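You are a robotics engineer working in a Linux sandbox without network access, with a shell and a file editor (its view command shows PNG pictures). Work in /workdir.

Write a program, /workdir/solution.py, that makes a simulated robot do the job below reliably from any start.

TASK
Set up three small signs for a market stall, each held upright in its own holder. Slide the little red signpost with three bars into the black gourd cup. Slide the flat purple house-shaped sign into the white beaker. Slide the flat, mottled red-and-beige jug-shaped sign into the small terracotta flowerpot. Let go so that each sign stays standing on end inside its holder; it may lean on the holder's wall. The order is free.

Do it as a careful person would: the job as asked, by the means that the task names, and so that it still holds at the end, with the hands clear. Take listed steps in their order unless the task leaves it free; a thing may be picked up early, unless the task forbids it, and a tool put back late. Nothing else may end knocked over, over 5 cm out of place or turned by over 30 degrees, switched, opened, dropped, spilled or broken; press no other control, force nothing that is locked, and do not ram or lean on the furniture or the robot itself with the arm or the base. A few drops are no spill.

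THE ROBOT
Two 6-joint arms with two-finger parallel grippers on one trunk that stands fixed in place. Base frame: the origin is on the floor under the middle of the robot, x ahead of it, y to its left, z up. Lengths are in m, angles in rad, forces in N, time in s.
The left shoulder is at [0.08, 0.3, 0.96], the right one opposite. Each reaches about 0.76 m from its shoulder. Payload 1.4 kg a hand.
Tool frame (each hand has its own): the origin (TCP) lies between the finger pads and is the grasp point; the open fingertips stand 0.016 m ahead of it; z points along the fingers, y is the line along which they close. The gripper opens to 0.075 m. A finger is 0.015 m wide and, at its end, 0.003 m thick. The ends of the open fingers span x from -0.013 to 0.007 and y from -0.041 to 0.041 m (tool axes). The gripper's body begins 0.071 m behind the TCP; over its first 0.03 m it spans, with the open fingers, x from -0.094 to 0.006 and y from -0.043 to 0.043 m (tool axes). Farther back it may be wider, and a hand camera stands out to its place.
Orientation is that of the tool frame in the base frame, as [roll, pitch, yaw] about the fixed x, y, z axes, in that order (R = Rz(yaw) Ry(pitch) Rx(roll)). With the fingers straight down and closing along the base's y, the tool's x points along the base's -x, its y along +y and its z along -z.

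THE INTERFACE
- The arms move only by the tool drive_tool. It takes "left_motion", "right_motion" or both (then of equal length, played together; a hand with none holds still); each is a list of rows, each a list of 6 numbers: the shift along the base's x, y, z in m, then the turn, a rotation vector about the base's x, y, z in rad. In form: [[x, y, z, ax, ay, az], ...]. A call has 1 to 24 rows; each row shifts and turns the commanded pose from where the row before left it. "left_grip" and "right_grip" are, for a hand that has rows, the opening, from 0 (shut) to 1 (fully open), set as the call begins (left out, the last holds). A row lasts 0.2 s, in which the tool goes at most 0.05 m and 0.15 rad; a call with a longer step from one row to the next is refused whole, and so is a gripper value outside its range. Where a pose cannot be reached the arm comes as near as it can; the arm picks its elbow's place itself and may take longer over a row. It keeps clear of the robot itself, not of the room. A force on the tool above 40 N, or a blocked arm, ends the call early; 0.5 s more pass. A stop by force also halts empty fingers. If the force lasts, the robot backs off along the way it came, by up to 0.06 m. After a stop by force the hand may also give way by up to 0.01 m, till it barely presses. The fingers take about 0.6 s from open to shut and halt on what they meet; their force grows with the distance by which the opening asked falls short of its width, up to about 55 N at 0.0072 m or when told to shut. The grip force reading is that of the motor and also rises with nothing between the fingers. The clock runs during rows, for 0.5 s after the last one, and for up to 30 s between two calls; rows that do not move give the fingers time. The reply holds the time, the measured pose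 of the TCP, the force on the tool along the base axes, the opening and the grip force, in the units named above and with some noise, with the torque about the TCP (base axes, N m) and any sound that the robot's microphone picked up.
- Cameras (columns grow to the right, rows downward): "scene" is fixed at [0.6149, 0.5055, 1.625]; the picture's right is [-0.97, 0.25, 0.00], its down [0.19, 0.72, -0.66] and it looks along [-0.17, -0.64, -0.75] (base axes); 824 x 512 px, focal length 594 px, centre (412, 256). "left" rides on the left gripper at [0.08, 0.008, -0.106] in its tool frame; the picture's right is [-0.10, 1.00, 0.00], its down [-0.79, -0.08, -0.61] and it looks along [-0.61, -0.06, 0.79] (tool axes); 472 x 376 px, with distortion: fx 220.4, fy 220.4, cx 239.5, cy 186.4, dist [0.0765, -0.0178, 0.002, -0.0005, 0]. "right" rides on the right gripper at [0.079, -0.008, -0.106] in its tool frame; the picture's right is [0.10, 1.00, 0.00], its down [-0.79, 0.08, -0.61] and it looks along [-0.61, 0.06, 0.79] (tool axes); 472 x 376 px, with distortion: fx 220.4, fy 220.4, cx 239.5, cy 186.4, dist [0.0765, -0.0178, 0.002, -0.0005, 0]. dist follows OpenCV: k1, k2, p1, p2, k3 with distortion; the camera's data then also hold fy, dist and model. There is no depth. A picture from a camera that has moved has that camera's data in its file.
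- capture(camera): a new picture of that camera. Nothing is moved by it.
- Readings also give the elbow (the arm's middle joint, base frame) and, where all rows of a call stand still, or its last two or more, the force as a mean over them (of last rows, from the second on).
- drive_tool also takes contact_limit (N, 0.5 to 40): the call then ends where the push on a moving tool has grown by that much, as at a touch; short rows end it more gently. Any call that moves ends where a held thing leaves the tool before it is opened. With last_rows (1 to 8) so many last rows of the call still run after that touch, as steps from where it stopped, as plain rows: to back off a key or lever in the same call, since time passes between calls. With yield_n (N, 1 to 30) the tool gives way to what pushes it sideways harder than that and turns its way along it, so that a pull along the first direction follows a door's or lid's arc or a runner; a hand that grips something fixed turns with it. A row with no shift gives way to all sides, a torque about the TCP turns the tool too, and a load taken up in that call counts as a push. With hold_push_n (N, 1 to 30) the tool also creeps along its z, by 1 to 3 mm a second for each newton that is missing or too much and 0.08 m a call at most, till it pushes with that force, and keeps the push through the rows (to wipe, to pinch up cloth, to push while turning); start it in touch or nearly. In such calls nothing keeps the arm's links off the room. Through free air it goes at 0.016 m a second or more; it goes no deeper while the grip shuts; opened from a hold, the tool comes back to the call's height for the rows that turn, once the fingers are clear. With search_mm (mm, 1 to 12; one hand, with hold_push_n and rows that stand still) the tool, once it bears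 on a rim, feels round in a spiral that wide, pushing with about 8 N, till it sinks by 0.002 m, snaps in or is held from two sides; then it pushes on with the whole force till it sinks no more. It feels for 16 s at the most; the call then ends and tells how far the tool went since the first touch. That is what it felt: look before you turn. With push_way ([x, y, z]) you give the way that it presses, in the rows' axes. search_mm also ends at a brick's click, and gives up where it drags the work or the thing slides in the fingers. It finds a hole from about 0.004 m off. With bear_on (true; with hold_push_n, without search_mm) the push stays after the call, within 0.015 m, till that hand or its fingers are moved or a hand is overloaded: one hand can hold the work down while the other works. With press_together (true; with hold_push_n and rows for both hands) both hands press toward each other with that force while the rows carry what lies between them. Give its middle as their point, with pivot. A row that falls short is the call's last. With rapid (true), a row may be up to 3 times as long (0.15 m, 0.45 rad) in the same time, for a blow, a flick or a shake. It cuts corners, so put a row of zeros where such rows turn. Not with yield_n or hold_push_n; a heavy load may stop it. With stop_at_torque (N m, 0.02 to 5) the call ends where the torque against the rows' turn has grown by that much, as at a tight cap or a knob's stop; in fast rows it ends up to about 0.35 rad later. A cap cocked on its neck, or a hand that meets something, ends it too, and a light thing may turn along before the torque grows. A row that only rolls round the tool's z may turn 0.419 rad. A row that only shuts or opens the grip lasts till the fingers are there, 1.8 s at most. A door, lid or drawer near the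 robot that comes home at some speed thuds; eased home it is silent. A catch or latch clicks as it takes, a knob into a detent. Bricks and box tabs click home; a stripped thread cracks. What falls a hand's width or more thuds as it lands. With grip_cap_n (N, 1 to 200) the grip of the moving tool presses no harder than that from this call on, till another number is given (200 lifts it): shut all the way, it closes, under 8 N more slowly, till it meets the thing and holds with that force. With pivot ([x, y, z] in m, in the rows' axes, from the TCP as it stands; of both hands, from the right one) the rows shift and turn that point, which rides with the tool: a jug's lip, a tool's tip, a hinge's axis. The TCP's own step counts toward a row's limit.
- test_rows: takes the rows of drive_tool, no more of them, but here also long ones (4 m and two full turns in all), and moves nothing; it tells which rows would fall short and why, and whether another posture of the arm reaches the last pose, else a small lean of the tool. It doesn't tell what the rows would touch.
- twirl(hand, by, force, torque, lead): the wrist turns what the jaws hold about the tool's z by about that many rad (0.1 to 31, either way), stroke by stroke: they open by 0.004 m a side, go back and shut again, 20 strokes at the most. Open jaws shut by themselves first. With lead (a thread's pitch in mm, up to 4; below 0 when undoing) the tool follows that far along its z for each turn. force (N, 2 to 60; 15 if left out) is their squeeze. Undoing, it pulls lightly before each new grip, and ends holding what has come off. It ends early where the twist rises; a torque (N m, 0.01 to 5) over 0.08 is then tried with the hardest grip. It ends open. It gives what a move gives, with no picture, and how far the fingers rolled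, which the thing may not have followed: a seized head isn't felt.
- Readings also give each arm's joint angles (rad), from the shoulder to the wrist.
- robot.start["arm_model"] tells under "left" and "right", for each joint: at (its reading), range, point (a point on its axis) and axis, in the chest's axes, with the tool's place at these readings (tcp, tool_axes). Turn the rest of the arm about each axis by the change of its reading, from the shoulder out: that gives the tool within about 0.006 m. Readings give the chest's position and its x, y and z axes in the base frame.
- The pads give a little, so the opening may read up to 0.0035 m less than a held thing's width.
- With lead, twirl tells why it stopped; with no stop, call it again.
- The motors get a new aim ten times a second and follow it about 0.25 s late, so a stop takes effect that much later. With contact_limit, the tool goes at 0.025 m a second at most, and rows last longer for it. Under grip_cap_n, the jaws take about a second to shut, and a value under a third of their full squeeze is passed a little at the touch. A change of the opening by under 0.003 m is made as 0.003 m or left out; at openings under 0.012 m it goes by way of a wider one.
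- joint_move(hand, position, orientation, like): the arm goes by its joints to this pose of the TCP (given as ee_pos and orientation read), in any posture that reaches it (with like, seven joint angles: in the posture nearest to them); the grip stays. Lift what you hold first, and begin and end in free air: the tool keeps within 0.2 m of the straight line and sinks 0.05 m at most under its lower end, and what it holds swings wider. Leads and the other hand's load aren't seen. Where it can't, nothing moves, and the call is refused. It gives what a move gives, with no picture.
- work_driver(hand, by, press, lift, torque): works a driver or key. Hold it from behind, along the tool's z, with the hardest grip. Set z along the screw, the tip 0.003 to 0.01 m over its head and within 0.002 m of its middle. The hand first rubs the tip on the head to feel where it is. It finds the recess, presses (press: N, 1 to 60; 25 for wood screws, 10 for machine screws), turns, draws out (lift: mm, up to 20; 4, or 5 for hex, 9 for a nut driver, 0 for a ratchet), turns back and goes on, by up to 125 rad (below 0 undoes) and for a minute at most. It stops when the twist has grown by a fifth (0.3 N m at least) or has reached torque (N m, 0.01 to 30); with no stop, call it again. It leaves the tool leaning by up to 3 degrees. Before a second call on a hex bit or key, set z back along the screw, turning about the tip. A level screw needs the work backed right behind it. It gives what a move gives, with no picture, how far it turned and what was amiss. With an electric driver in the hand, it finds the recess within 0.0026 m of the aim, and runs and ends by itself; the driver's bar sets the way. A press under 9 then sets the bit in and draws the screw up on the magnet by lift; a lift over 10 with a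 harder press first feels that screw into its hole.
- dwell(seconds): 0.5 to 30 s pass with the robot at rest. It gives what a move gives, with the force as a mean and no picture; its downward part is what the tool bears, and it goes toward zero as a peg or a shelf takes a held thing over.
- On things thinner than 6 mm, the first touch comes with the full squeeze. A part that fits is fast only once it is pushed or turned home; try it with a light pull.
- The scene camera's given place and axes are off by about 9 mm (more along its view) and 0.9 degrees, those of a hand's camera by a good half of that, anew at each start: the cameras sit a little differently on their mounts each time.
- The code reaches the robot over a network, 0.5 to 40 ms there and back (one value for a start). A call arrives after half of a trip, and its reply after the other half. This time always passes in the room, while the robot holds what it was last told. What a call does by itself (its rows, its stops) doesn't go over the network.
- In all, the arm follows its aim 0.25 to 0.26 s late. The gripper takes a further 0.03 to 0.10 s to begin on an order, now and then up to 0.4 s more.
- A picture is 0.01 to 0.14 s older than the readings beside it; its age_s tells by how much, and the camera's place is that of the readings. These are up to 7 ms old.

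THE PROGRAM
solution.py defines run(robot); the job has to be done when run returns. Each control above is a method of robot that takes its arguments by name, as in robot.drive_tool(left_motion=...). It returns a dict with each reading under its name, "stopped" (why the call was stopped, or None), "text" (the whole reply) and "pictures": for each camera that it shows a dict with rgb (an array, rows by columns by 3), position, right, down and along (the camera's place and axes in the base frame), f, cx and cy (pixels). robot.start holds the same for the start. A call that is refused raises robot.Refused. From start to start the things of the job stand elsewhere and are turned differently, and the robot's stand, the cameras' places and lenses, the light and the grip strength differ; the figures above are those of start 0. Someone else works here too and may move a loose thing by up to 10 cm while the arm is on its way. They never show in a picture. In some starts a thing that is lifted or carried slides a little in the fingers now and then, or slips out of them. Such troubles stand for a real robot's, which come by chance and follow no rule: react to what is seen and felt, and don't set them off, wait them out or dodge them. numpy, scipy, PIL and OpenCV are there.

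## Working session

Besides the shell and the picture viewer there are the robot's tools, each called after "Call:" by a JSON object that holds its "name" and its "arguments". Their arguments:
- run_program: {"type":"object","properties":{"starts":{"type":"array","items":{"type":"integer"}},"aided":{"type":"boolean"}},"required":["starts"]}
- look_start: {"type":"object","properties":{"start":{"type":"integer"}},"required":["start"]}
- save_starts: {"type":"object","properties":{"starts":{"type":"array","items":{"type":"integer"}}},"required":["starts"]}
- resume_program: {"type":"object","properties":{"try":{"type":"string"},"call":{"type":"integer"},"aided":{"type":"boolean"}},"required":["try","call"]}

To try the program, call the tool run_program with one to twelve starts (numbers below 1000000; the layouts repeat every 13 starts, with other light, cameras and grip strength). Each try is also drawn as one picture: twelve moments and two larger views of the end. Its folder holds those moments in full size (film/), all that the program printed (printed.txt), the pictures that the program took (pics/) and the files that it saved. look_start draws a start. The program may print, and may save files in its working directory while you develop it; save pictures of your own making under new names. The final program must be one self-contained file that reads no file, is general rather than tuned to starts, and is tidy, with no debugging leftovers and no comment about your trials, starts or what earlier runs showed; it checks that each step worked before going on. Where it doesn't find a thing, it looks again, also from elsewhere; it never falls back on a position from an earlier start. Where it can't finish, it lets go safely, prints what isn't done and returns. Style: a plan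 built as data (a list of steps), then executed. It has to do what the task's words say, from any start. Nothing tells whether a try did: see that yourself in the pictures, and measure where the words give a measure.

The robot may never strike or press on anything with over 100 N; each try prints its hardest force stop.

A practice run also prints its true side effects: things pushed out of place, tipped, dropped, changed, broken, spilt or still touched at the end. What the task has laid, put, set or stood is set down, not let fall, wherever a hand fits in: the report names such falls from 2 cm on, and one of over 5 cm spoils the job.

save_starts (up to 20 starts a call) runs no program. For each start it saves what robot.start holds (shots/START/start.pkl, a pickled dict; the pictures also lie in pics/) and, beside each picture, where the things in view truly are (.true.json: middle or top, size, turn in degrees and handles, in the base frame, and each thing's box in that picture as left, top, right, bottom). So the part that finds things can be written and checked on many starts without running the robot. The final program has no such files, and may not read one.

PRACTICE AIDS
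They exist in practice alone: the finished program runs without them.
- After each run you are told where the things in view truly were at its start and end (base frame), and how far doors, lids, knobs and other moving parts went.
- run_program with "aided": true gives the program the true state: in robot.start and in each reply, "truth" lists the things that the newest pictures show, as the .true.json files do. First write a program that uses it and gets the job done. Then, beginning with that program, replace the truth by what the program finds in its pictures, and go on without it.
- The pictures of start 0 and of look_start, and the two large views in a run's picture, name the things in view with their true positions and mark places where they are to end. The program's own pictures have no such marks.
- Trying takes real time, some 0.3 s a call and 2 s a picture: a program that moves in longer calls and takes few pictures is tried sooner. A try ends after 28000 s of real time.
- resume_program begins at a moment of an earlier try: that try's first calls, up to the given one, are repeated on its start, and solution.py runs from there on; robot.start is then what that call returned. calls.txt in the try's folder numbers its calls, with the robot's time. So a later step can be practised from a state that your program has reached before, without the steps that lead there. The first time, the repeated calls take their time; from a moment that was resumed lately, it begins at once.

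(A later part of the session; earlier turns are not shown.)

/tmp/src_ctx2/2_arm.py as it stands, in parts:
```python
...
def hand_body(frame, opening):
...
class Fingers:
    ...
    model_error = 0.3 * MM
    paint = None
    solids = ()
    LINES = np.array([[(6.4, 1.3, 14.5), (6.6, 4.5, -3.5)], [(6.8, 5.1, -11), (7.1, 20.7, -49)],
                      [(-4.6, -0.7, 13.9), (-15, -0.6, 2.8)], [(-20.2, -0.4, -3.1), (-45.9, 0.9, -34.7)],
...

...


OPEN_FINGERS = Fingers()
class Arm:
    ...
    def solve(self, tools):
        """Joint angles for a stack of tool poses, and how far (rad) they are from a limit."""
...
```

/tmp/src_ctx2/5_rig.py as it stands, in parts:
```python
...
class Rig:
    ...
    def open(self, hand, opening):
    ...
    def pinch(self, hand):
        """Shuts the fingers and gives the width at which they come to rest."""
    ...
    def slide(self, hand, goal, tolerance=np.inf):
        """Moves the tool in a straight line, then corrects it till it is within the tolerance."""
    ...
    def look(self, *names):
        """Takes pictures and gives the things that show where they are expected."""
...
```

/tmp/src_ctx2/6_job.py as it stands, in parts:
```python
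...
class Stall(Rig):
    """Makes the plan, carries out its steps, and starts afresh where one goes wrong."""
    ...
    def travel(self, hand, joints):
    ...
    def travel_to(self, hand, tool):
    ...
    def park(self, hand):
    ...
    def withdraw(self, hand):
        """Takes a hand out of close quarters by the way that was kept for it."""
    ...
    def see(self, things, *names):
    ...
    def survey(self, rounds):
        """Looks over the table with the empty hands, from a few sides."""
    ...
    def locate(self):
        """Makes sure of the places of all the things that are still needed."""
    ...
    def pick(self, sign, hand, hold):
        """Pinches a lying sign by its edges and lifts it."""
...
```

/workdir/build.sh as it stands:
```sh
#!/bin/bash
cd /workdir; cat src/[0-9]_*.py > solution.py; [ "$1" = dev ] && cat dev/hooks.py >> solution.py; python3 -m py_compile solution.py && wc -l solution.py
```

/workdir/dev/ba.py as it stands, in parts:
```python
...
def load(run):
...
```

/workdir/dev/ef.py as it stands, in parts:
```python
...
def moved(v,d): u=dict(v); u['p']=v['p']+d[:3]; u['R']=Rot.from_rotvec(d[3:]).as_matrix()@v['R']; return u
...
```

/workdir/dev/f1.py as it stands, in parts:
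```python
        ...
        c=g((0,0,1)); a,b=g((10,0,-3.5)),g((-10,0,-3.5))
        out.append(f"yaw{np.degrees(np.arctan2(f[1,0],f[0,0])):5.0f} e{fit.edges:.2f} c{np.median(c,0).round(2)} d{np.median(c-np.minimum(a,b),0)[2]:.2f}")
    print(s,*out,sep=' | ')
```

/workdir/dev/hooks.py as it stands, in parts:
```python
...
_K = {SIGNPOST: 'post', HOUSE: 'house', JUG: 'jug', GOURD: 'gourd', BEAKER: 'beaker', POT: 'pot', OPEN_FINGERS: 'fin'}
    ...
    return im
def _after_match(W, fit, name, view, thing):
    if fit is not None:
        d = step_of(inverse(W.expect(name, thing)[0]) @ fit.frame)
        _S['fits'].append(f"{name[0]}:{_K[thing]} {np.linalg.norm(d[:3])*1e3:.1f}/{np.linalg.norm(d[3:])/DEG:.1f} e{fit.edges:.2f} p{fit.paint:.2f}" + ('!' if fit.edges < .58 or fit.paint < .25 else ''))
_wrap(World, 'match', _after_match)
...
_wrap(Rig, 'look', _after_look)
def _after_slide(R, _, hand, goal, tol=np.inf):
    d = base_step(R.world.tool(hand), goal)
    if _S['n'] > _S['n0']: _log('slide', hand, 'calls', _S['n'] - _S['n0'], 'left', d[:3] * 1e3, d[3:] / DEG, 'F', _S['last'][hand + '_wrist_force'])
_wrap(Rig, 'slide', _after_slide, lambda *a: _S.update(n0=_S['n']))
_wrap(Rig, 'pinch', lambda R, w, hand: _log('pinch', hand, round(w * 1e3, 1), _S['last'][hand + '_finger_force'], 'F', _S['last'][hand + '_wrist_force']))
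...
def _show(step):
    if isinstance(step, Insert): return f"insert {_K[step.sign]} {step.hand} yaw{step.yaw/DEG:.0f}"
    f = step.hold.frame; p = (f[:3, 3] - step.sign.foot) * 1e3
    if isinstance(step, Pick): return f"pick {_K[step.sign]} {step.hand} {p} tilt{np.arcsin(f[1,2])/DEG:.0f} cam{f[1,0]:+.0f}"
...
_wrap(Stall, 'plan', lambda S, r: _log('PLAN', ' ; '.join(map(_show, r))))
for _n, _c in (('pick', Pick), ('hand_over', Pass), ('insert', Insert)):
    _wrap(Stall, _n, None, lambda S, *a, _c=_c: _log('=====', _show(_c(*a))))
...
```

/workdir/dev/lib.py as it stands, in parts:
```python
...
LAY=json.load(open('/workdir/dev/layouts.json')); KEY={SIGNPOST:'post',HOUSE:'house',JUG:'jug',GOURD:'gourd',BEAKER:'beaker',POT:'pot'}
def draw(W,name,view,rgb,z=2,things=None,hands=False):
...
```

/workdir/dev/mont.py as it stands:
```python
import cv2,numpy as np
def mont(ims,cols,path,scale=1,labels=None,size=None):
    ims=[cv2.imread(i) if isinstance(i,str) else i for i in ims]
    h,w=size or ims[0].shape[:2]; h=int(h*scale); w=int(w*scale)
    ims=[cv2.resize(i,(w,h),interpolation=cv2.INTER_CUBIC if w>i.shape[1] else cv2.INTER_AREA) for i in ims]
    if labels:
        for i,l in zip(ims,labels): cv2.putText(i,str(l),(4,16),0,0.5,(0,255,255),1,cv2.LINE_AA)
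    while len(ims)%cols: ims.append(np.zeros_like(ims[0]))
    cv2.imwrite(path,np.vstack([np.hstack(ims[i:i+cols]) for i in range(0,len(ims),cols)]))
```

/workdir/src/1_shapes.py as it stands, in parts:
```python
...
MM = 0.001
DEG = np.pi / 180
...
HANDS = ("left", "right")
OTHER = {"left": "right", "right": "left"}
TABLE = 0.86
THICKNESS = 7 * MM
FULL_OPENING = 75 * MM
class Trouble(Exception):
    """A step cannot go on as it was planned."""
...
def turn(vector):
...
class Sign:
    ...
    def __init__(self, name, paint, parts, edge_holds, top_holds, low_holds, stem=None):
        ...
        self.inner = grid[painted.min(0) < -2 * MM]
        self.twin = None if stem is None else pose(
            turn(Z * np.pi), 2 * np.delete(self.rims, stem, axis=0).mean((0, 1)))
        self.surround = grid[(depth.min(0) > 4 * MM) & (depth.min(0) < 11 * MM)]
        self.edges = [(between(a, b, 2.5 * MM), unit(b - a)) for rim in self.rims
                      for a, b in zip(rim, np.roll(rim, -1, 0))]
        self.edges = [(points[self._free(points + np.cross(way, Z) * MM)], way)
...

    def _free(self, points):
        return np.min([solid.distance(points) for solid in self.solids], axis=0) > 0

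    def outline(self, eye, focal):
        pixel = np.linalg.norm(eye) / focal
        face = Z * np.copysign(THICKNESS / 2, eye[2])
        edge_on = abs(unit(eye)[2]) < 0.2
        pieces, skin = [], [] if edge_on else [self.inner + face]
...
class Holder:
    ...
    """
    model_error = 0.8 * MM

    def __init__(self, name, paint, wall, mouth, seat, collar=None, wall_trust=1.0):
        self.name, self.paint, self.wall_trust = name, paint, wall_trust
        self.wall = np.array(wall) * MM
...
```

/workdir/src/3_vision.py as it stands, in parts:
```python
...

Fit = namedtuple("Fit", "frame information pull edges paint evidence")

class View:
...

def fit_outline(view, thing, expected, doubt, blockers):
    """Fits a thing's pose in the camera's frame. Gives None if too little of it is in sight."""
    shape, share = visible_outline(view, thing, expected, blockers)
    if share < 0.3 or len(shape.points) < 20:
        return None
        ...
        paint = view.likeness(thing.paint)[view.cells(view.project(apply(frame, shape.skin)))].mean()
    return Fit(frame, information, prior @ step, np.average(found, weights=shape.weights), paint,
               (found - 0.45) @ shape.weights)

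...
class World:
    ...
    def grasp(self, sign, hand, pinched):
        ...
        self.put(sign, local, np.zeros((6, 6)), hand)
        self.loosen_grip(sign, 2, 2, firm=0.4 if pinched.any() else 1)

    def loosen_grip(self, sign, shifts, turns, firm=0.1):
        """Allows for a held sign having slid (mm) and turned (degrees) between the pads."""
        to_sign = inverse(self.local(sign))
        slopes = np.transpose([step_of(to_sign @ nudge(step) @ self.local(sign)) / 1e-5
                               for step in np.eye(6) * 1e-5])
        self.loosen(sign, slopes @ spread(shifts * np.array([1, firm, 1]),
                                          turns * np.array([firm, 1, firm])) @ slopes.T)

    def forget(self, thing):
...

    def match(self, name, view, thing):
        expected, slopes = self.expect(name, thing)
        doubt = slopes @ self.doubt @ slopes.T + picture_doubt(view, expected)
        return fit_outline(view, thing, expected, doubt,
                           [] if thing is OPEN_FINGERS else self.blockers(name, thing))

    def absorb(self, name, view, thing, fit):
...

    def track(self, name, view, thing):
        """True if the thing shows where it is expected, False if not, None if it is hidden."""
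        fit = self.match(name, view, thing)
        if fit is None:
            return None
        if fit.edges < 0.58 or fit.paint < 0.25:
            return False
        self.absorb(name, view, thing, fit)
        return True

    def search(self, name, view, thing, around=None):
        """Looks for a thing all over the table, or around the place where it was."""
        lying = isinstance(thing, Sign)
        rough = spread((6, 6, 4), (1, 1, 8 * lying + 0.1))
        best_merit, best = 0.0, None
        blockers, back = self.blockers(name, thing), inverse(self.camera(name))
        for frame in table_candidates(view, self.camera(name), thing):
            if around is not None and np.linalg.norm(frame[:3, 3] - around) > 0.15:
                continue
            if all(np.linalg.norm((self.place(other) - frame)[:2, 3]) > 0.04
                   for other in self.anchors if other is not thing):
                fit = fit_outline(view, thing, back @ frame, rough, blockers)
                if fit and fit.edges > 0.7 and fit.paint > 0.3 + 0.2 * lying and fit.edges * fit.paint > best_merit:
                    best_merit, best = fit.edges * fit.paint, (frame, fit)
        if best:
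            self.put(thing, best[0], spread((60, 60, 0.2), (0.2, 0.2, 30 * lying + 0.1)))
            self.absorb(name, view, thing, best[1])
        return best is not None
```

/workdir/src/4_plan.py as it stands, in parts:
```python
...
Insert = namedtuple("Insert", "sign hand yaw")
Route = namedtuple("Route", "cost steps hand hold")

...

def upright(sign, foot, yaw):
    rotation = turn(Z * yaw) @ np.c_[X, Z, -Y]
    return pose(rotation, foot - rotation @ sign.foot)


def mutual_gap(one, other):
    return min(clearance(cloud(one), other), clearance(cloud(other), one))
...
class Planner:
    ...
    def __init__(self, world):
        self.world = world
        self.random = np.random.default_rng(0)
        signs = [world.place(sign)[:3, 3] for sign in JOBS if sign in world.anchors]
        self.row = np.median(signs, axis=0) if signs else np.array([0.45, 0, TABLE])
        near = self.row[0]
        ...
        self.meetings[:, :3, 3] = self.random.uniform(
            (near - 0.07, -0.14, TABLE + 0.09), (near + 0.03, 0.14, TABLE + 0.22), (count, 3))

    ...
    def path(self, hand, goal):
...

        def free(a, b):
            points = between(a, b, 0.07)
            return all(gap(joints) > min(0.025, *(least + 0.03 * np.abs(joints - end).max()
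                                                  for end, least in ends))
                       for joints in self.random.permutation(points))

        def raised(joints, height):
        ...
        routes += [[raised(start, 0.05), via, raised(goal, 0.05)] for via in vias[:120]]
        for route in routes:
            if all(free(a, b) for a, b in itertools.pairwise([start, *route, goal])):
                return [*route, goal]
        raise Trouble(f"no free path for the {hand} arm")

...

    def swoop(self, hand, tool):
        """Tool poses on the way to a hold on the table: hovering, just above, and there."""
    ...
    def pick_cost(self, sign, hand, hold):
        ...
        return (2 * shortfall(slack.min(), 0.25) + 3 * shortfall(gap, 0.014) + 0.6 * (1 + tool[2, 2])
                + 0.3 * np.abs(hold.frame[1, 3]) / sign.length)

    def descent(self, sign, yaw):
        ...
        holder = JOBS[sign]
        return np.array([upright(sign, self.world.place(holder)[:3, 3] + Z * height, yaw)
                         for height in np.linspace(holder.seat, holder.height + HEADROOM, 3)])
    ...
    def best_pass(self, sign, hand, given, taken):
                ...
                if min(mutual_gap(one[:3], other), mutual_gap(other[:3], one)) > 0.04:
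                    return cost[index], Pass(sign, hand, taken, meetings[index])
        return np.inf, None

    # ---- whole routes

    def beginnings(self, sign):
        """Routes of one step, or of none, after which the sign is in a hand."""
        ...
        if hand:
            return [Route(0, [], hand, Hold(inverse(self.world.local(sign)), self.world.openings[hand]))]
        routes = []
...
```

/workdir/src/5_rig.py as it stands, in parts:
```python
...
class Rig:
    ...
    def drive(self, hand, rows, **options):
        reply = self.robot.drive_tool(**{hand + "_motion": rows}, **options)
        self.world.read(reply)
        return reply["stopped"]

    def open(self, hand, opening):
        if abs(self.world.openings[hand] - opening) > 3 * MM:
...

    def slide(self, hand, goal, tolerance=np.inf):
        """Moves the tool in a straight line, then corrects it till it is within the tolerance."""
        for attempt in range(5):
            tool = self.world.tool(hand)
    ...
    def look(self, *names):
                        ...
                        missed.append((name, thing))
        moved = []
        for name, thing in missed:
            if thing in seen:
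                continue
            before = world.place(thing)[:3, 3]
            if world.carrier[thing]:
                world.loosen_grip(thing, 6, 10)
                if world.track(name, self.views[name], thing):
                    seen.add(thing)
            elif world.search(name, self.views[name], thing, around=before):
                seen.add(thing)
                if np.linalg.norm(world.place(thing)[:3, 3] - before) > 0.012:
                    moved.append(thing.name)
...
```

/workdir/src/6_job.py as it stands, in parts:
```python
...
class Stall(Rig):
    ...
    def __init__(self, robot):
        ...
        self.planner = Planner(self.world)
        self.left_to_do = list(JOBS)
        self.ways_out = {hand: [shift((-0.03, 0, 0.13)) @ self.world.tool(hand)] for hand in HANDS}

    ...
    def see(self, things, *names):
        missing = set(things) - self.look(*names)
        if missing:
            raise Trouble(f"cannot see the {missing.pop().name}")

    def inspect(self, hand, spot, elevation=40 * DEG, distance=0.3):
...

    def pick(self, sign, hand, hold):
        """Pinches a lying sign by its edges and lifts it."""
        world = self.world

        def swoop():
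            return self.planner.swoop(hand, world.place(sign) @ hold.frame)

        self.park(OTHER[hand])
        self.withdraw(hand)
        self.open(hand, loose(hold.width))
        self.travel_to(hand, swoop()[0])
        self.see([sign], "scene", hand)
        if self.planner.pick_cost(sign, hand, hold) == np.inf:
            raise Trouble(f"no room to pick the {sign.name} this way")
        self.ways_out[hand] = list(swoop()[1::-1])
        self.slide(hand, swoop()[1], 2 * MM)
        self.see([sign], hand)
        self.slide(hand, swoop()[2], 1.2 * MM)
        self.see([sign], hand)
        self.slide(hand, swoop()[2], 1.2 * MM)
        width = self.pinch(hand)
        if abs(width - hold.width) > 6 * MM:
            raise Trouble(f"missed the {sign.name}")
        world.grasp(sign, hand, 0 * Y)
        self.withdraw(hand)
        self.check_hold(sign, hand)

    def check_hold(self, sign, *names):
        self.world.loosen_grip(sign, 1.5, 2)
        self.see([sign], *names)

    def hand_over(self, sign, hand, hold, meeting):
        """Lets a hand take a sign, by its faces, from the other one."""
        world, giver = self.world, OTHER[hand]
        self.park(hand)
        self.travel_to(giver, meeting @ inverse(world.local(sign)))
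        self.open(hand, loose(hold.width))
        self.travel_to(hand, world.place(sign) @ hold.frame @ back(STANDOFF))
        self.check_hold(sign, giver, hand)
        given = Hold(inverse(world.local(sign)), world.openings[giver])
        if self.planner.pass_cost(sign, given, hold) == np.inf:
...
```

```bash
cd /workdir; python3 - <<'E'
def sub(f,a,b,n=1):
    s=open(f).read(); assert s.count(a)>=1,(f,a); open(f,'w').write(s.replace(a,b) if n==0 else s.replace(a,b,n))
f='src/1_shapes.py'
sub(f,'''    def _free(self, points):
        return np.min([solid.distance(points) for solid in self.solids], axis=0) > 0
''','''    def _free(self, points):
        return np.min([solid.distance(points) for solid in self.solids], axis=0) > 0

    def upright(self, foot, yaw, lean=0.0):
        rotation = turn(Z * yaw) @ turn(X * lean) @ np.c_[X, Z, -Y]
        return pose(rotation, foot - rotation @ self.foot)
''')
sub(f,'''    model_error = 0.8 * MM

''','''    model_error = 0.8 * MM
    twin = None

''')
f='src/2_arm.py'
sub(f,'''    paint = None
    solids = ()
''','''    paint = twin = None
''')
f='src/3_vision.py'
sub(f,'''def fit_outline(view, thing, expected, doubt, blockers):''','''def fit_outline(view, thing, expected, doubt, blockers, least_share=0.3):''')
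sub(f,"if share < 0.3 or","if share < least_share or")
sub(f,'''        self.loosen_grip(sign, 2, 2, firm=0.4 if pinched.any() else 1)

    def loosen_grip(self, sign, shifts, turns, firm=0.1):
        """Allows for a held sign having slid (mm) and turned (degrees) between the pads."""
        to_sign = inverse(self.local(sign))
        slopes = np.transpose([step_of(to_sign @ nudge(step) @ self.local(sign)) / 1e-5
                               for step in np.eye(6) * 1e-5])
        self.loosen(sign, slopes @ spread(shifts * np.array([1, firm, 1]),
                                          turns * np.array([firm, 1, firm])) @ slopes.T)
''','''        self.loosen(sign, self.play(sign, 2, 2, firm=0.4 if pinched.any() else 1))

    def play(self, thing, shifts, turns, firm=0.1):
        """The doubt from a thing's sliding (mm) and turning (degrees) on the table or in a grip."""
        if not self.carrier[thing]:
            return spread(shifts * (X + Y), turns * Z * isinstance(thing, Sign))
        local = self.local(thing)
        slopes = np.transpose([step_of(inverse(local) @ nudge(step) @ local) / 1e-5
                               for step in np.eye(6) * 1e-5])
        return slopes @ spread(shifts * (X + firm * Y + Z), turns * (firm * (X + Z) + Y)) @ slopes.T

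    def unsettle(self, *things):
        for thing in things:
            self.loosen(thing, self.play(thing, 1.2, 1.5))
''')
sub(f,'''    def match(self, name, view, thing):
        expected, slopes = self.expect(name, thing)
        doubt = slopes @ self.doubt @ slopes.T + picture_doubt(view, expected)
        return fit_outline(view, thing, expected, doubt,
                           [] if thing is OPEN_FINGERS else self.blockers(name, thing))
''','''    def match(self, name, view, thing, play=0.0, variant=np.eye(4)):
        expected, slopes = self.expect(name, thing)
        doubt = slopes @ self.doubt @ slopes.T + picture_doubt(view, expected) + play
        return fit_outline(view, thing, expected @ variant, doubt,
                           [] if thing is OPEN_FINGERS else self.blockers(name, thing))
''')
s=open(f).read(); i=s.index('    def track(self')
open(f,'w').write(s[:i]+'''    def track(self, name, view, thing):
        """True if the thing shows where it is expected, False if not, None if it is hidden."""
        fit, play = self.match(name, view, thing), 0.0
        if fit is None:
            return None
        if isinstance(thing, Sign) and fit.edges < 0.85:
            slid = self.match(name, view, thing, self.play(thing, 6, 10))
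            if slid and slid.edges > max(fit.edges + 0.12, 0.68):
                fit, play = slid, self.play(thing, 6, 10)
        if fit.edges < 0.58 or fit.paint < 0.25:
            return False
        if thing.twin is not None and not self.carrier[thing]:
            twin = self.match(name, view, thing, self.play(thing, 2, 2), thing.twin)
            if twin and twin.evidence > fit.evidence + 5:
                return False
        if thing in THINGS:
            self.loosen(thing, play)
        self.absorb(name, view, thing, fit)
        return True

    def search(self, name, view, thing, around=None):
        """Looks for a thing all over the table, or around the place where it was."""
        lying = isinstance(thing, Sign)
        frames = table_candidates(view, self.camera(name), thing)
        if thing.twin is not None:
            frames += [frame @ thing.twin for frame in frames]
        blockers, back = self.blockers(name, thing), inverse(self.camera(name))
        others = [self.place(other) for other in self.anchors
                  if other is not thing and not self.carrier[other]]
        found = []
        for frame in frames:
            if around is not None and np.linalg.norm(frame[:3, 3] - around) > 0.15:
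                continue
            if all(np.linalg.norm((other - frame)[:2, 3]) > 0.04 for other in others):
                rough = spread((6, 6, 4), (1, 1, 8 * lying + 0.1))
                fit = fit_outline(view, thing, back @ frame, rough, blockers)
                if fit and fit.edges > 0.7 and fit.paint > 0.3 + 0.2 * lying:
                    found.append((frame, fit))
        if found:
            frame, fit = max(found, key=lambda entry: entry[1].evidence * entry[1].paint)
            self.put(thing, frame, spread((60, 60, 0.2), (0.2, 0.2, 30 * lying + 0.1)))
            self.absorb(name, view, thing, fit)
        return bool(found)

    def shows_standing(self, name, view, sign, yaws):
        """Whether a picture shows a sign on end in its holder, turned by one of these angles."""
        holder, back = JOBS[sign], inverse(self.camera(name))
        foot, blockers = apply(self.place(holder), Z * holder.seat), self.blockers(name, sign)
        fits = (fit_outline(view, sign, back @ sign.upright(foot, yaw, lean * DEG), spread(4, 6),
                            blockers, least_share=0.1)
                for yaw in yaws for lean in (0, -12, 12, -24, 24))
        return any(fit and fit.edges > 0.7 and fit.paint > 0.4 for fit in fits)
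''')

f='src/4_plan.py'
sub(f,'''def upright(sign, foot, yaw):
    rotation = turn(Z * yaw) @ np.c_[X, Z, -Y]
    return pose(rotation, foot - rotation @ sign.foot)


''','')
sub(f,"upright(sign, self.world","sign.upright(self.world")
sub(f,'''Route = namedtuple''','''Lay = namedtuple("Lay", "sign hand")
Route = namedtuple''')
sub(f,"(near - 0.07, -0.14, TABLE + 0.09), (near + 0.03, 0.14, TABLE + 0.22)","(near - 0.045, -0.14, TABLE + 0.09), (near + 0.04, 0.14, TABLE + 0.2)")
sub(f,'''        self.random = np.random.default_rng(0)
''','''        self.random = np.random.default_rng(0)
        self.failed = []
''')
sub(f,'''        def free(a, b):
            points = between(a, b, 0.07)
            return all(gap(joints) > min(0.025, *(least + 0.03 * np.abs(joints - end).max()
                                                  for end, least in ends))
                       for joints in self.random.permutation(points))
''','''        def free(joints):
            return gap(joints) > min(0.025, *(least + 0.03 * np.abs(joints - end).max()
                                              for end, least in ends))

        def stray(joints):
            """How far the load is from the middle of the clear strip of table."""
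            return abs(apply(arm.tool(joints), load)[:, 0].mean() - self.row[0] - 0.05) if sign else 0
''')
sub(f,'''        for route in routes:
            if all(free(a, b) for a, b in itertools.pairwise([start, *route, goal])):
                return [*route, goal]
''','''        for leeway, route in itertools.product((max(0.09, stray(start), stray(goal)) + 0.01, 1), routes):
            points = self.random.permutation(np.vstack([
                between(a, b, 0.07) for a, b in itertools.pairwise([start, *route, goal])]))
            if all(stray(joints) < leeway for joints in points) and all(map(free, points)):
                return [*route, goal]
''')
sub(f,'''    def swoop(self, hand, tool):''','''    def distrust(self, kind, sign, hand, hold):
        """What a step costs more because it has gone wrong before."""
        return sum(1.0 for step in self.failed if type(step) is kind and step[:2] == (sign, hand)
                   and np.allclose(step.hold.frame, hold.frame, atol=1e-3))

    def swoop(self, hand, tool):''')
sub(f,'''                + 0.3 * np.abs(hold.frame[1, 3]) / sign.length)''','''                + 0.3 * np.abs(hold.frame[1, 3]) / sign.length + self.distrust(Pick, sign, hand, hold))''')
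sub(f,'''                    return cost[index], Pass(sign, hand, taken, meetings[index])
        return np.inf, None
''','''                    return (cost[index] + self.distrust(Pass, sign, hand, taken),
                            Pass(sign, hand, taken, meetings[index]))
        return np.inf, None

    def resting_place(self, sign, hand):
        """The tool's pose that sets a held sign on a free spot, as flat as the hold allows."""
        world, hold = self.world, inverse(self.world.local(sign))
        opening, obstacles = loose(world.openings[hand]), self.obstacles(sign)
        fingers = cloud(hand_body(hold, opening))
        spots = self.row * (X + Z) + box((-0.01, 0.02), np.arange(-0.3, 0.31, 0.04), [0])
        room = np.array([clearance(spot[None], obstacles, 0.09) for spot in spots])
        tools, costs = [], []
        for angles in box(np.arange(0, 360, 30), (0, 15, 30, 45, 60, 120, 135, 150, 165, 180),
                          np.arange(0, 360, 45)) * DEG:
            rotation = Rotation.from_euler("ZYZ", angles).as_matrix()
            lowest = (sign.points @ rotation[2]).min()
            if (fingers @ rotation[2]).min() > lowest - 2 * MM:
                tools += [pose(rotation, (*spot[:2], TABLE + MM - lowest)) @ hold for spot in spots]
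                costs += list(np.sin(angles[1]) + 5 * shortfall(room, 0.09))
        tools = np.reshape(tools, (-1, 4, 4))
        joints, slack = world.arms[hand].solve(tools)
        slack = np.minimum(slack, world.arms[hand].solve(shift(Z * STANDOFF) @ tools)[1])
        for index in [index for index in np.argsort(costs + shortfall(slack, 0.3)) if slack[index] > 0.05]:
            if self.gap(hand, joints[index], opening, obstacles, table=0.1) > 0.01:
                return tools[index]
        raise Trouble(f"no place to lay the {sign.name} down")
''')

f='src/5_rig.py'
sub(f,'''        reply = self.robot.drive_tool(**{hand + "_motion": rows}, **options)
''','''        try:
            reply = self.robot.drive_tool(**{hand + "_motion": rows}, **options)
        except self.robot.Refused as refusal:
            raise Trouble(f"the {hand} arm refuses: {refusal}") from refusal
''')
sub(f,'''tolerance=np.inf):''','''tolerance=np.inf, tries=4):''')
sub(f,"for attempt in range(5):","for attempt in range(tries):")
s=open(f).read(); i=s.index('        moved = []')
open(f,'w').write(s[:i]+'''        moved = []
        for name, thing in missed:
            if thing not in seen and not world.carrier[thing]:
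                before = world.place(thing)[:3, 3]
                if world.search(name, self.views[name], thing, around=before):
                    seen.add(thing)
                    if np.linalg.norm(world.place(thing)[:3, 3] - before) > 0.012:
                        moved.append(thing.name)
        if moved:
            raise Trouble(f"the {' and the '.join(moved)} moved")
        return seen
''')

f='src/6_job.py'
sub(f,'''        missing = set(things) - self.look(*names)
        if missing:
            raise Trouble(f"cannot see the {missing.pop().name}")
''','''        """Looks afresh at things that may have slid a little."""
        self.world.unsettle(*things)
        seen = self.look(*names)
        for thing in things:
            if thing not in seen:
                raise Trouble(f"cannot see the {thing.name}")
''')
s=open(f).read(); i=s.index('    def pick(self')
open(f,'w').write(s[:i]+'''    def pick(self, sign, hand, hold):
        """Pinches a lying sign by its edges and lifts it."""
        world = self.world

        def swoop():
            return self.planner.swoop(hand, world.place(sign) @ hold.frame)

        self.park(OTHER[hand])
        self.withdraw(hand)
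        self.open(hand, loose(hold.width))
        self.travel_to(hand, swoop()[0])
        self.see([sign], "scene", hand)
        if self.planner.pick_cost(sign, hand, hold) == np.inf:
            raise Trouble(f"no room to pick the {sign.name} this way")
        self.ways_out[hand] = list(swoop()[1::-1])
        self.slide(hand, swoop()[1], 2 * MM)
        self.see([sign], hand)
        self.slide(hand, swoop()[2], 1.5 * MM, tries=3)
        self.see([sign], hand)
        self.slide(hand, swoop()[2], 1.5 * MM, tries=3)
        if abs(self.pinch(hand) - hold.width) > 6 * MM:
            raise Trouble(f"the {hand} hand missed the {sign.name}")
        world.grasp(sign, hand, 0 * Y)
        self.withdraw(hand)
        self.see([sign], hand)

    def hand_over(self, sign, hand, hold, meeting):
        """Lets a hand take a sign, by its faces, from the other one."""
        world, giver = self.world, OTHER[hand]
        self.park(hand)
        self.travel_to(giver, meeting @ inverse(world.local(sign)))
        self.open(hand, loose(hold.width))
        self.travel_to(hand, world.place(sign) @ hold.frame @ back(STANDOFF))
        self.see([sign], giver, hand)
        given = self.planner.hold_on(sign)
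        if self.planner.pass_cost(sign, given, hold) == np.inf:
            raise Trouble(f"the {sign.name} has slid in the fingers")
        self.slide(hand, world.place(sign) @ hold.frame @ back(STANDOFF), 3 * MM)
        self.ways_out[hand] = [world.tool(hand)]
        for distance, tolerance in ((STANDOFF / 2, 2 * MM), (0, 2 * MM)):
            self.slide(hand, world.place(sign) @ hold.frame @ back(distance), tolerance)
            self.see([sign], hand)
        self.slide(hand, world.place(sign) @ hold.frame, 1.5 * MM)
        if not 2.5 * MM < self.pinch(hand) < THICKNESS + 3 * MM:
            raise Trouble(f"the {hand} hand missed the {sign.name}")
        world.grasp(sign, hand, Z)
        self.ways_out = {hand: [], giver: [world.tool(giver) @ back(STANDOFF)]}
        self.open(giver, loose(given.width))
        self.withdraw(giver)
        self.see([sign], hand)

    def insert(self, sign, hand, yaw):
        """Lowers a sign into its holder while the other hand watches, and lets go."""
        world, planner, holder, watcher = self.world, self.planner, JOBS[sign], OTHER[hand]

        def tool_at(height):
            foot = apply(world.place(holder), Z * height)
            return sign.upright(foot, yaw) @ planner.hold_on(sign).frame

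        self.park(watcher)
        self.look("scene")
        top = holder.height + HEADROOM
        self.travel_to(hand, tool_at(top))
        self.open(watcher, FULL_OPENING)
        self.travel(watcher, planner.watchpoint(sign, hand, planner.hold_on(sign), yaw))
        self.see([holder, sign], watcher, hand)
        if planner.insert_cost(sign, hand, planner.hold_on(sign), yaw) == np.inf:
            raise Trouble(f"the {sign.name} has slid in the fingers")
        self.slide(hand, tool_at(top), 2 * MM)
        self.ways_out[hand] = [tool_at(top)]
        for height in np.linspace(holder.height + 4 * MM, holder.seat + 14 * MM, 4):
            self.slide(hand, tool_at(height), 2 * MM)
            world.unsettle(sign)
            self.see([holder], watcher, hand)
            self.slide(hand, tool_at(height), 2 * MM)
        self.slide(hand, tool_at(holder.seat), 2.5 * MM, tries=2)
        self.let_go(sign, hand, [world.tool(hand) @ back(STANDOFF)])
        self.see([holder], watcher, hand, "scene")
        self.left_to_do.remove(sign)

    def lay(self, sign, hand):
        """Sets a held sign down on the table."""
        self.park(OTHER[hand])
        tool = self.planner.resting_place(sign, hand)
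        above = shift(Z * STANDOFF) @ tool
        self.travel_to(hand, above)
        self.ways_out[hand] = [above]
        self.slide(hand, tool, 2.5 * MM, tries=2)
        flat = self.planner.hold_on(sign).width > 2 * THICKNESS
        self.let_go(sign, hand, [above if flat else tool @ back(STANDOFF)])

    def let_go(self, sign, hand, way_out):
        self.ways_out[hand] = way_out
        self.open(hand, loose(self.world.openings[hand]))
        self.world.forget(sign)
        self.withdraw(hand)

    def recover(self):
        """Frees both hands from close quarters, and finds out whether a sign is still held."""
        world = self.world
        for hand in HANDS:
            if world.held_by(hand) and self.pinch(hand) < 2 * MM:
                world.forget(world.held_by(hand))
            if not world.held_by(hand):
                self.open(hand, loose(world.openings[hand]))
        for hand in sorted(HANDS, key=lambda hand: bool(world.held_by(hand))):
            self.withdraw(hand)
        for hand in HANDS:
            if not world.held_by(hand):
                self.park(hand)

    # ---- the whole

    def plan(self):
        """The list of steps for every sign for which a way is found; a held sign comes first."""
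        world = self.world
        routes = {sign: self.planner.route(sign) for sign in self.left_to_do
                  if sign in world.anchors and JOBS[sign] in world.anchors}
        for hand in HANDS:
            sign = world.held_by(hand)
            if sign and (sign not in routes or not routes[sign].steps or self.setbacks > 2):
                return [Lay(sign, hand)]
        order = sorted(routes, key=lambda sign: (not world.carrier[sign], routes[sign].cost))
        return [step for sign in order for step in routes[sign].steps]

    def carry_out(self, steps):
        skills = {Pick: self.pick, Pass: self.hand_over, Insert: self.insert, Lay: self.lay}
        for step in steps:
            try:
                skills[type(step)](*step)
            except Trouble:
                self.planner.failed.append(step)
                self.setbacks += 1
                raise
            self.setbacks = 0

    def work(self):
        with suppress(Trouble):
            self.recover()
            self.survey([(0.08, 0.05, 45)])
        for _ in range(16):
            try:
                self.recover()
                self.locate()
                steps = self.plan()
                self.carry_out(steps)
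                if not steps or not self.left_to_do:
                    break
            except Trouble as trouble:
                print(f"Planning again: {trouble}.")

    def finish(self):
        """Leaves nothing in the hands, and the hands clear."""
        for hand in HANDS:
            with suppress(Trouble):
                self.recover()
                if self.world.held_by(hand):
                    self.lay(self.world.held_by(hand), hand)
                    self.park(hand)


def run(robot):
    stall = Stall(robot)
    stall.work()
    stall.finish()
    for sign in stall.left_to_do:
        print(f"Not done: the {sign.name} does not stand in the {JOBS[sign].name}.")
''')
sub(f,'''        self.left_to_do = list(JOBS)
''','''        self.left_to_do, self.setbacks = list(JOBS), 0
''')
f='src/4_plan.py'
sub(f,'''    def beginnings(self, sign):''','''    def hold_on(self, sign):
        return Hold(inverse(self.world.local(sign)), self.world.openings[self.world.carrier[sign]])

    def beginnings(self, sign):''')
sub(f,"Hold(inverse(self.world.local(sign)), self.world.openings[hand]))]","self.hold_on(sign))]")
f='dev/hooks.py'
sub(f,"def _after_match(W, fit, name, view, thing):","def _after_match(W, fit, name, view, thing, play=None, variant=None):")
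sub(f,'''f"{name[0]}:{_K[thing]} {''','''f"{name[0]}:{_K[thing]}{'' if play is None else '~' if variant is None else '@'} {''')
sub(f,'''p{fit.paint:.2f}" + (''','''p{fit.paint:.2f}" + (f" v{fit.evidence:.0f}" if thing.twin is not None else '') + (''')
sub(f,"goal, tol=np.inf):","goal, tol=np.inf, tries=0):")
sub(f,"lambda *a: _S.update","lambda *a, **k: _S.update")
sub(f,'''    f = step.hold.frame; p''','''    if isinstance(step, Lay): return f"lay {_K[step.sign]} {step.hand}"
    f = step.hold.frame; p''')
sub(f,"('insert', Insert))","('insert', Insert), ('lay', Lay))")
E
./build.sh dev; cd dev; python3 p1.py 0 1 2 3 4 5 6 7 8 9 10 11 12 | cut -c1-20 | paste - - -; python3 t1.py 0 3 6 9 13 16 | cut -c1-220
```

```text
1697 solution.py
0 post 1.1s c9.3 pic	0 house 2.0s c7.5 pi	0 jug 1.8s c7.6 pick
1 post 1.8s c3.8 pic	1 house 3.8s c6.5 pi	1 jug 1.1s c3.0 pick
2 post 1.6s c3.4 pic	2 house 5.2s c6.1 pi	2 jug 1.6s c2.7 pick
3 post 1.2s c3.1 pic	3 house 3.1s c6.4 pi	3 jug 2.8s c6.4 pick
4 post 2.4s c3.2 pic	4 house 1.3s c4.4 pi	4 jug 0.8s c3.7 pick
5 post 2.1s c2.9 pic	5 house 4.0s c5.8 pi	5 jug 1.3s c3.0 pick
6 post 1.1s c3.2 pic	6 house 3.3s c5.9 pi	6 jug 3.4s c5.7 pick
7 post 1.9s c3.5 pic	7 house 5.4s c6.0 pi	7 jug 1.7s c3.0 pick
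8 post 2.1s c7.1 pic	8 house 2.1s c8.7 pi	8 jug 2.4s c6.2 pick
9 post 3.5s c2.9 pic	9 house 2.2s c4.4 pi	9 jug 2.1s c3.0 pick
10 post 2.7s c7.9 pi	10 house 3.4s c6.3 p	10 jug 0.5s c3.4 pic
11 post 2.7s c2.9 pi	11 house 4.4s c5.3 p	11 jug 1.9s c3.2 pic
12 post 2.8s c3.6 pi	12 house 5.8s c5.7 p	12 jug 2.6s c3.0 pic
  0 | gou -16, -6 -0 e0.98 p0.84 | bea -19, -3  0 e1.00 p0.90 | pot -15, -1  0 e0.90 p0.89 | pos -17, -3 -1 e0.98 p0.82 | hou -19, -5 -1 e0.98 p0.96 | jug -17, -2 -1 e1.00 p0.90 [0. 1. 3.] [ 0.2  0.  -0. ] 4.0s
  3 | gou -10,-10 -0 e0.97 p0.83 | bea  -9, -5 -0 e1.00 p0.77 | pot  -8,-11  0 e0.96 p0.94 | pos  -8, -6  0 e0.95 p0.95 | hou -10, -5 -0 e0.99 p0.95 | jug -10, -5 -0 e0.97 p0.88 [-0.  0. -1.] [ 0.3  0.1 -0.1] 3.6s
  6 | gou   5,-13 -0 e0.97 p0.85 | bea   5,-13  0 e0.99 p0.71 | pot   6,-10  0 e0.96 p0.95 | pos   6, 18 179 e0.79 p0.82 | hou   3,-17  0 e0.99 p0.95 | jug   4,-12 -0 e1.00 p0.90 [-0.  1.  2.] [ 0.3  0.2 -0.2] 3.9s
  9 | gou   6, -1  0 e0.93 p0.92 | bea   1, -2 -0 e0.94 p0.58 | pot   8, -2 -0 e0.91 p0.88 | post MISSING | hou   3, -1 -1 e1.00 p0.94 | jug   7,  1 -0 e1.00 p0.90 [-0.  2.  3.] [-0.   0.1 -0.2] 3.6s
 13 | gou   2,-20 -0 e0.92 p0.87 | bea  -1,-28  0 e0.84 p0.73 | pot   1,-16  0 e0.93 p0.94 | pos  -1,-21 -1 e0.94 p0.80 | hou  -2,-27 -1 e0.98 p0.95 | jug   0,-18 -1 e1.00 p0.91 [-0.  1.  2.] [ 0.3  0.5 -0.6] 3.9s
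 16 | gou  -9, -9 -0 e0.97 p0.88 | bea -12,-12 -0 e0.98 p0.68 | pot  -8, -9  0 e0.91 p0.93 | pos -10,-11 -1 e0.96 p0.77 | hou -13,-13 -1 e0.98 p0.95 | jug -10,-10 -1 e1.00 p0.90 [ 0. -1. -3.] [ 0.6 -0.1  0.2] 4.1s
```

```bash
cd /workdir/dev; python3 - <<'E'
from lib import *
ims=[]
for s in (6,9):
    st=pickle.load(open(f'../shots/{s}/start.pkl','rb')); W=World(st); v=W.view('scene',st['pictures']['scene'])
    for t in THINGS: W.search('scene',v,t)
    p=LAY[str(s%13)]['post']; c=v.project(apply(inverse(W.camera('scene')),p)).astype(int); z=6
    raw=cv2.resize(st['pictures']['scene']['rgb'][...,::-1].copy(),None,fx=z,fy=z,interpolation=cv2.INTER_CUBIC)
    for im in (raw,draw(W,'scene',v,st['pictures']['scene']['rgb'],z,hands=True)): ims.append(im[(c[1]-45)*z:(c[1]+45)*z,(c[0]-45)*z:(c[0]+45)*z])
mont(ims,4,'../v/m.png',0.7)
E
```

```text
(no output)
```

View /workdir/v/m.png

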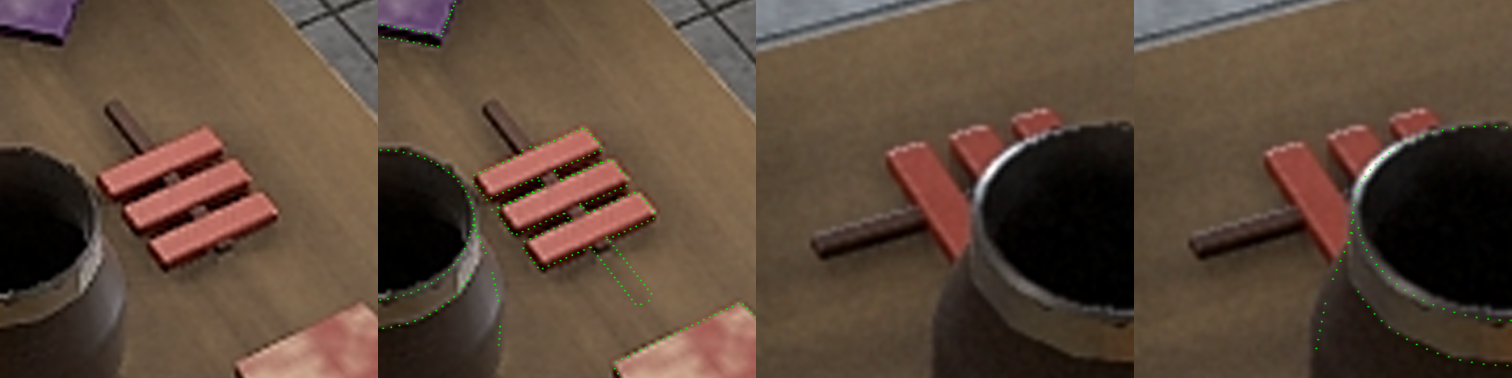

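```bash
cd /workdir/dev; python3 - <<'E'
from lib import *
ims=[]
for s in (6,1,13,18):
    st=pickle.load(open(f'../shots/{s}/start.pkl','rb')); W=World(st); v=W.view('scene',st['pictures']['scene'])
    for t in THINGS[:3]: W.search('scene',v,t)
    fr=table_candidates(v,W.camera('scene'),SIGNPOST); fr+=[f@SIGNPOST.twin for f in fr]; bk=inverse(W.camera('scene')); best=None
    for f in fr:
        fit=fit_outline(v,SIGNPOST,bk@f,spread((6,6,4),(1,1,8)),W.blockers('scene',SIGNPOST))
        if fit and fit.edges>.7:
            g=W.camera('scene')@fit.frame; print(s,(g[:3,3]*1e3).round(),np.degrees(step_of(g)[3:]).round(),f'e{fit.edges:.2f} p{fit.paint:.2f} v{fit.evidence:.0f}')
            if g[0,0]>0 and (best is None or fit.evidence>best.evidence): best=fit
    z=10; im=cv2.resize(st['pictures']['scene']['rgb'][...,::-1].copy(),None,fx=z,fy=z,interpolation=cv2.INTER_CUBIC)
    sh,_=visible_outline(v,SIGNPOST,best.frame,[]); px=v.project(apply(best.frame,sh.points)); off,con=v.nearest_edges(px,image_normals(v,best.frame,sh.points,sh.tangents),1.0)
    for p,o,c in zip(px,off,con): cv2.circle(im,tuple(((p+.5)*z).astype(int).tolist()),2,(0,255,0) if abs(o)<1.05 and c>.5 else (255,0,0) if abs(o)<1.05 else (0,255,255),-1)
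    c=px.mean(0).astype(int); ims.append(im[(c[1]-32)*z:(c[1]+28)*z,(c[0]-32)*z:(c[0]+28)*z])
mont(ims,4,'../v/m.png',0.75)
E
```

```text
6 [497. -14. 863.] [-0.  0. -0.] e0.81 p0.82 v49
6 [498.  18. 863.] [  0.   0. 179.] e0.77 p0.82 v49
6 [498.  18. 863.] [  0.   0. 179.] e0.77 p0.82 v49
6 [497. -14. 863.] [-0.  0. -0.] e0.81 p0.82 v49
1 [419. -51. 862.] [ 0. -0.  0.] e0.87 p0.95 v58
1 [419. -19. 862.] [  0.  -0. 179.] e0.79 p0.95 v47
1 [419. -19. 862.] [  0.  -0. 179.] e0.79 p0.95 v47
1 [419. -51. 862.] [ 0. -0.  0.] e0.87 p0.95 v58
13 [542. -73. 863.] [ 0. -0. -1.] e0.93 p0.81 v89
13 [543. -41. 863.] [ -1.  -0. 179.] e0.88 p0.81 v79
13 [543. -41. 863.] [ -1.  -0. 179.] e0.88 p0.81 v79
13 [542. -73. 863.] [ 0. -0. -1.] e0.93 p0.81 v89
18 [439. -51. 864.] [-0.  0.  0.] e0.87 p0.77 v58
18 [439. -19. 864.] [  -0.   -0. -179.] e0.78 p0.79 v45
18 [439. -18. 864.] [  -0.   -0. -180.] e0.77 p0.79 v44
18 [439. -51. 864.] [-0.  0.  0.] e0.88 p0.77 v58
```

View /workdir/v/m.png

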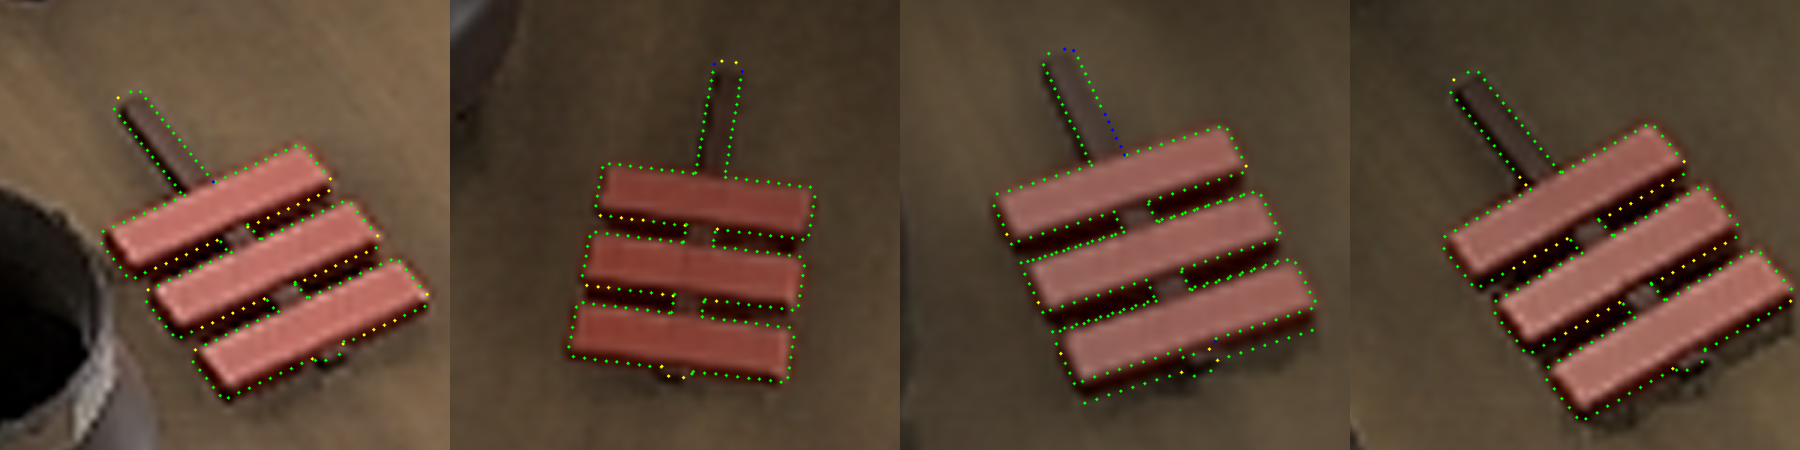

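```bash
cd /workdir; cat > dev/ed.py <<'E'
def sub(f,a,b,n=1):
    import glob
    f=glob.glob(f'/workdir/src/{f}_*.py')[0] if len(str(f))==1 else '/workdir/'+f
    s=open(f).read(); assert s.count(a)>=1,(f,a); open(f,'w').write(s.replace(a,b) if n==0 else s.replace(a,b,n))
def cut(f,a,b,new):
    """replace from a up to (not including) b; b None = end"""
    import glob
    f=glob.glob(f'/workdir/src/{f}_*.py')[0] if len(str(f))==1 else '/workdir/'+f
    s=open(f).read(); i=s.index(a); j=len(s) if b is None else s.index(b,i); open(f,'w').write(s[:i]+new+s[j:])
E
cd dev; python3 - <<'E'
from ed import *
sub(3,"edges paint evidence","edges paint stem")
sub(3,'''    return Fit(frame, information, prior @ step, np.average(found, weights=shape.weights), paint,
               (found - 0.45) @ shape.weights)''','''    stem = 0.0
    if thing.twin is not None:
        stem = (found - 0.35) @ (shape.weights * (shape.points[:, 1] < thing.board_edge))
    return Fit(frame, information, prior @ step, np.average(found, weights=shape.weights), paint, stem)''')
sub(3,"twin.evidence > fit.evidence + 5","twin.stem > fit.stem + 4")
sub(3,"entry[1].evidence * entry[1].paint","entry[1].edges * entry[1].paint + 0.02 * entry[1].stem")
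sub(1,'''        self.twin = None if stem is None else pose(
            turn(Z * np.pi), 2 * np.delete(self.rims, stem, axis=0).mean((0, 1)))
''','''        self.twin = None
        if stem is not None:
            board = np.vstack(np.delete(self.rims, stem, axis=0))
            self.twin, self.board_edge = pose(turn(Z * np.pi), 2 * board.mean(0)), board[:, 1].min() - MM
''')
sub('dev/hooks.py',"fit.evidence","fit.stem")
sub('dev/f1.py',"e{fit.edges:.2f} c{np.median(c,0).round(2)} d{np.median(c-np.minimum(a,b),0)[2]:.2f}","v{fit.stem:.0f}")
E
python3 f1.py | paste - - - ; cd ..; ./build.sh dev
```

```text
0 | yaw   -1 v12 | yaw  179 v-3	1 | yaw    0 v10 | yaw -180 v-4	2 | yaw   -0 v13 | yaw  180 v-4
3 | yaw    0 v12 | yaw -180 v-4	4 | yaw    2 v12 | yaw -178 v-7	5 | yaw    1 v12 | yaw -179 v-4
6 | yaw   -0 v13 | yaw  180 v-3	7 | yaw    0 v8 | yaw -180 v-5	8 | yaw    0 v12 | yaw -180 v-4
9 none	10 | yaw    0 v16 | yaw -180 v-5	11 | yaw   -0 v11 | yaw  180 v-6
12 | yaw    1 v13 | yaw -179 v-5	13 | yaw   -1 v9 | yaw  179 v-5	14 | yaw   -0 v12 | yaw  180 v-1
15 | yaw    1 v11 | yaw -179 v-5	16 | yaw   -1 v8 | yaw  179 v-2	17 | yaw    1 v11 | yaw -179 v-6
18 | yaw    0 v12 | yaw -180 v-2	19 | yaw    0 v13 | yaw -180 v-6	
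1701 solution.py
```

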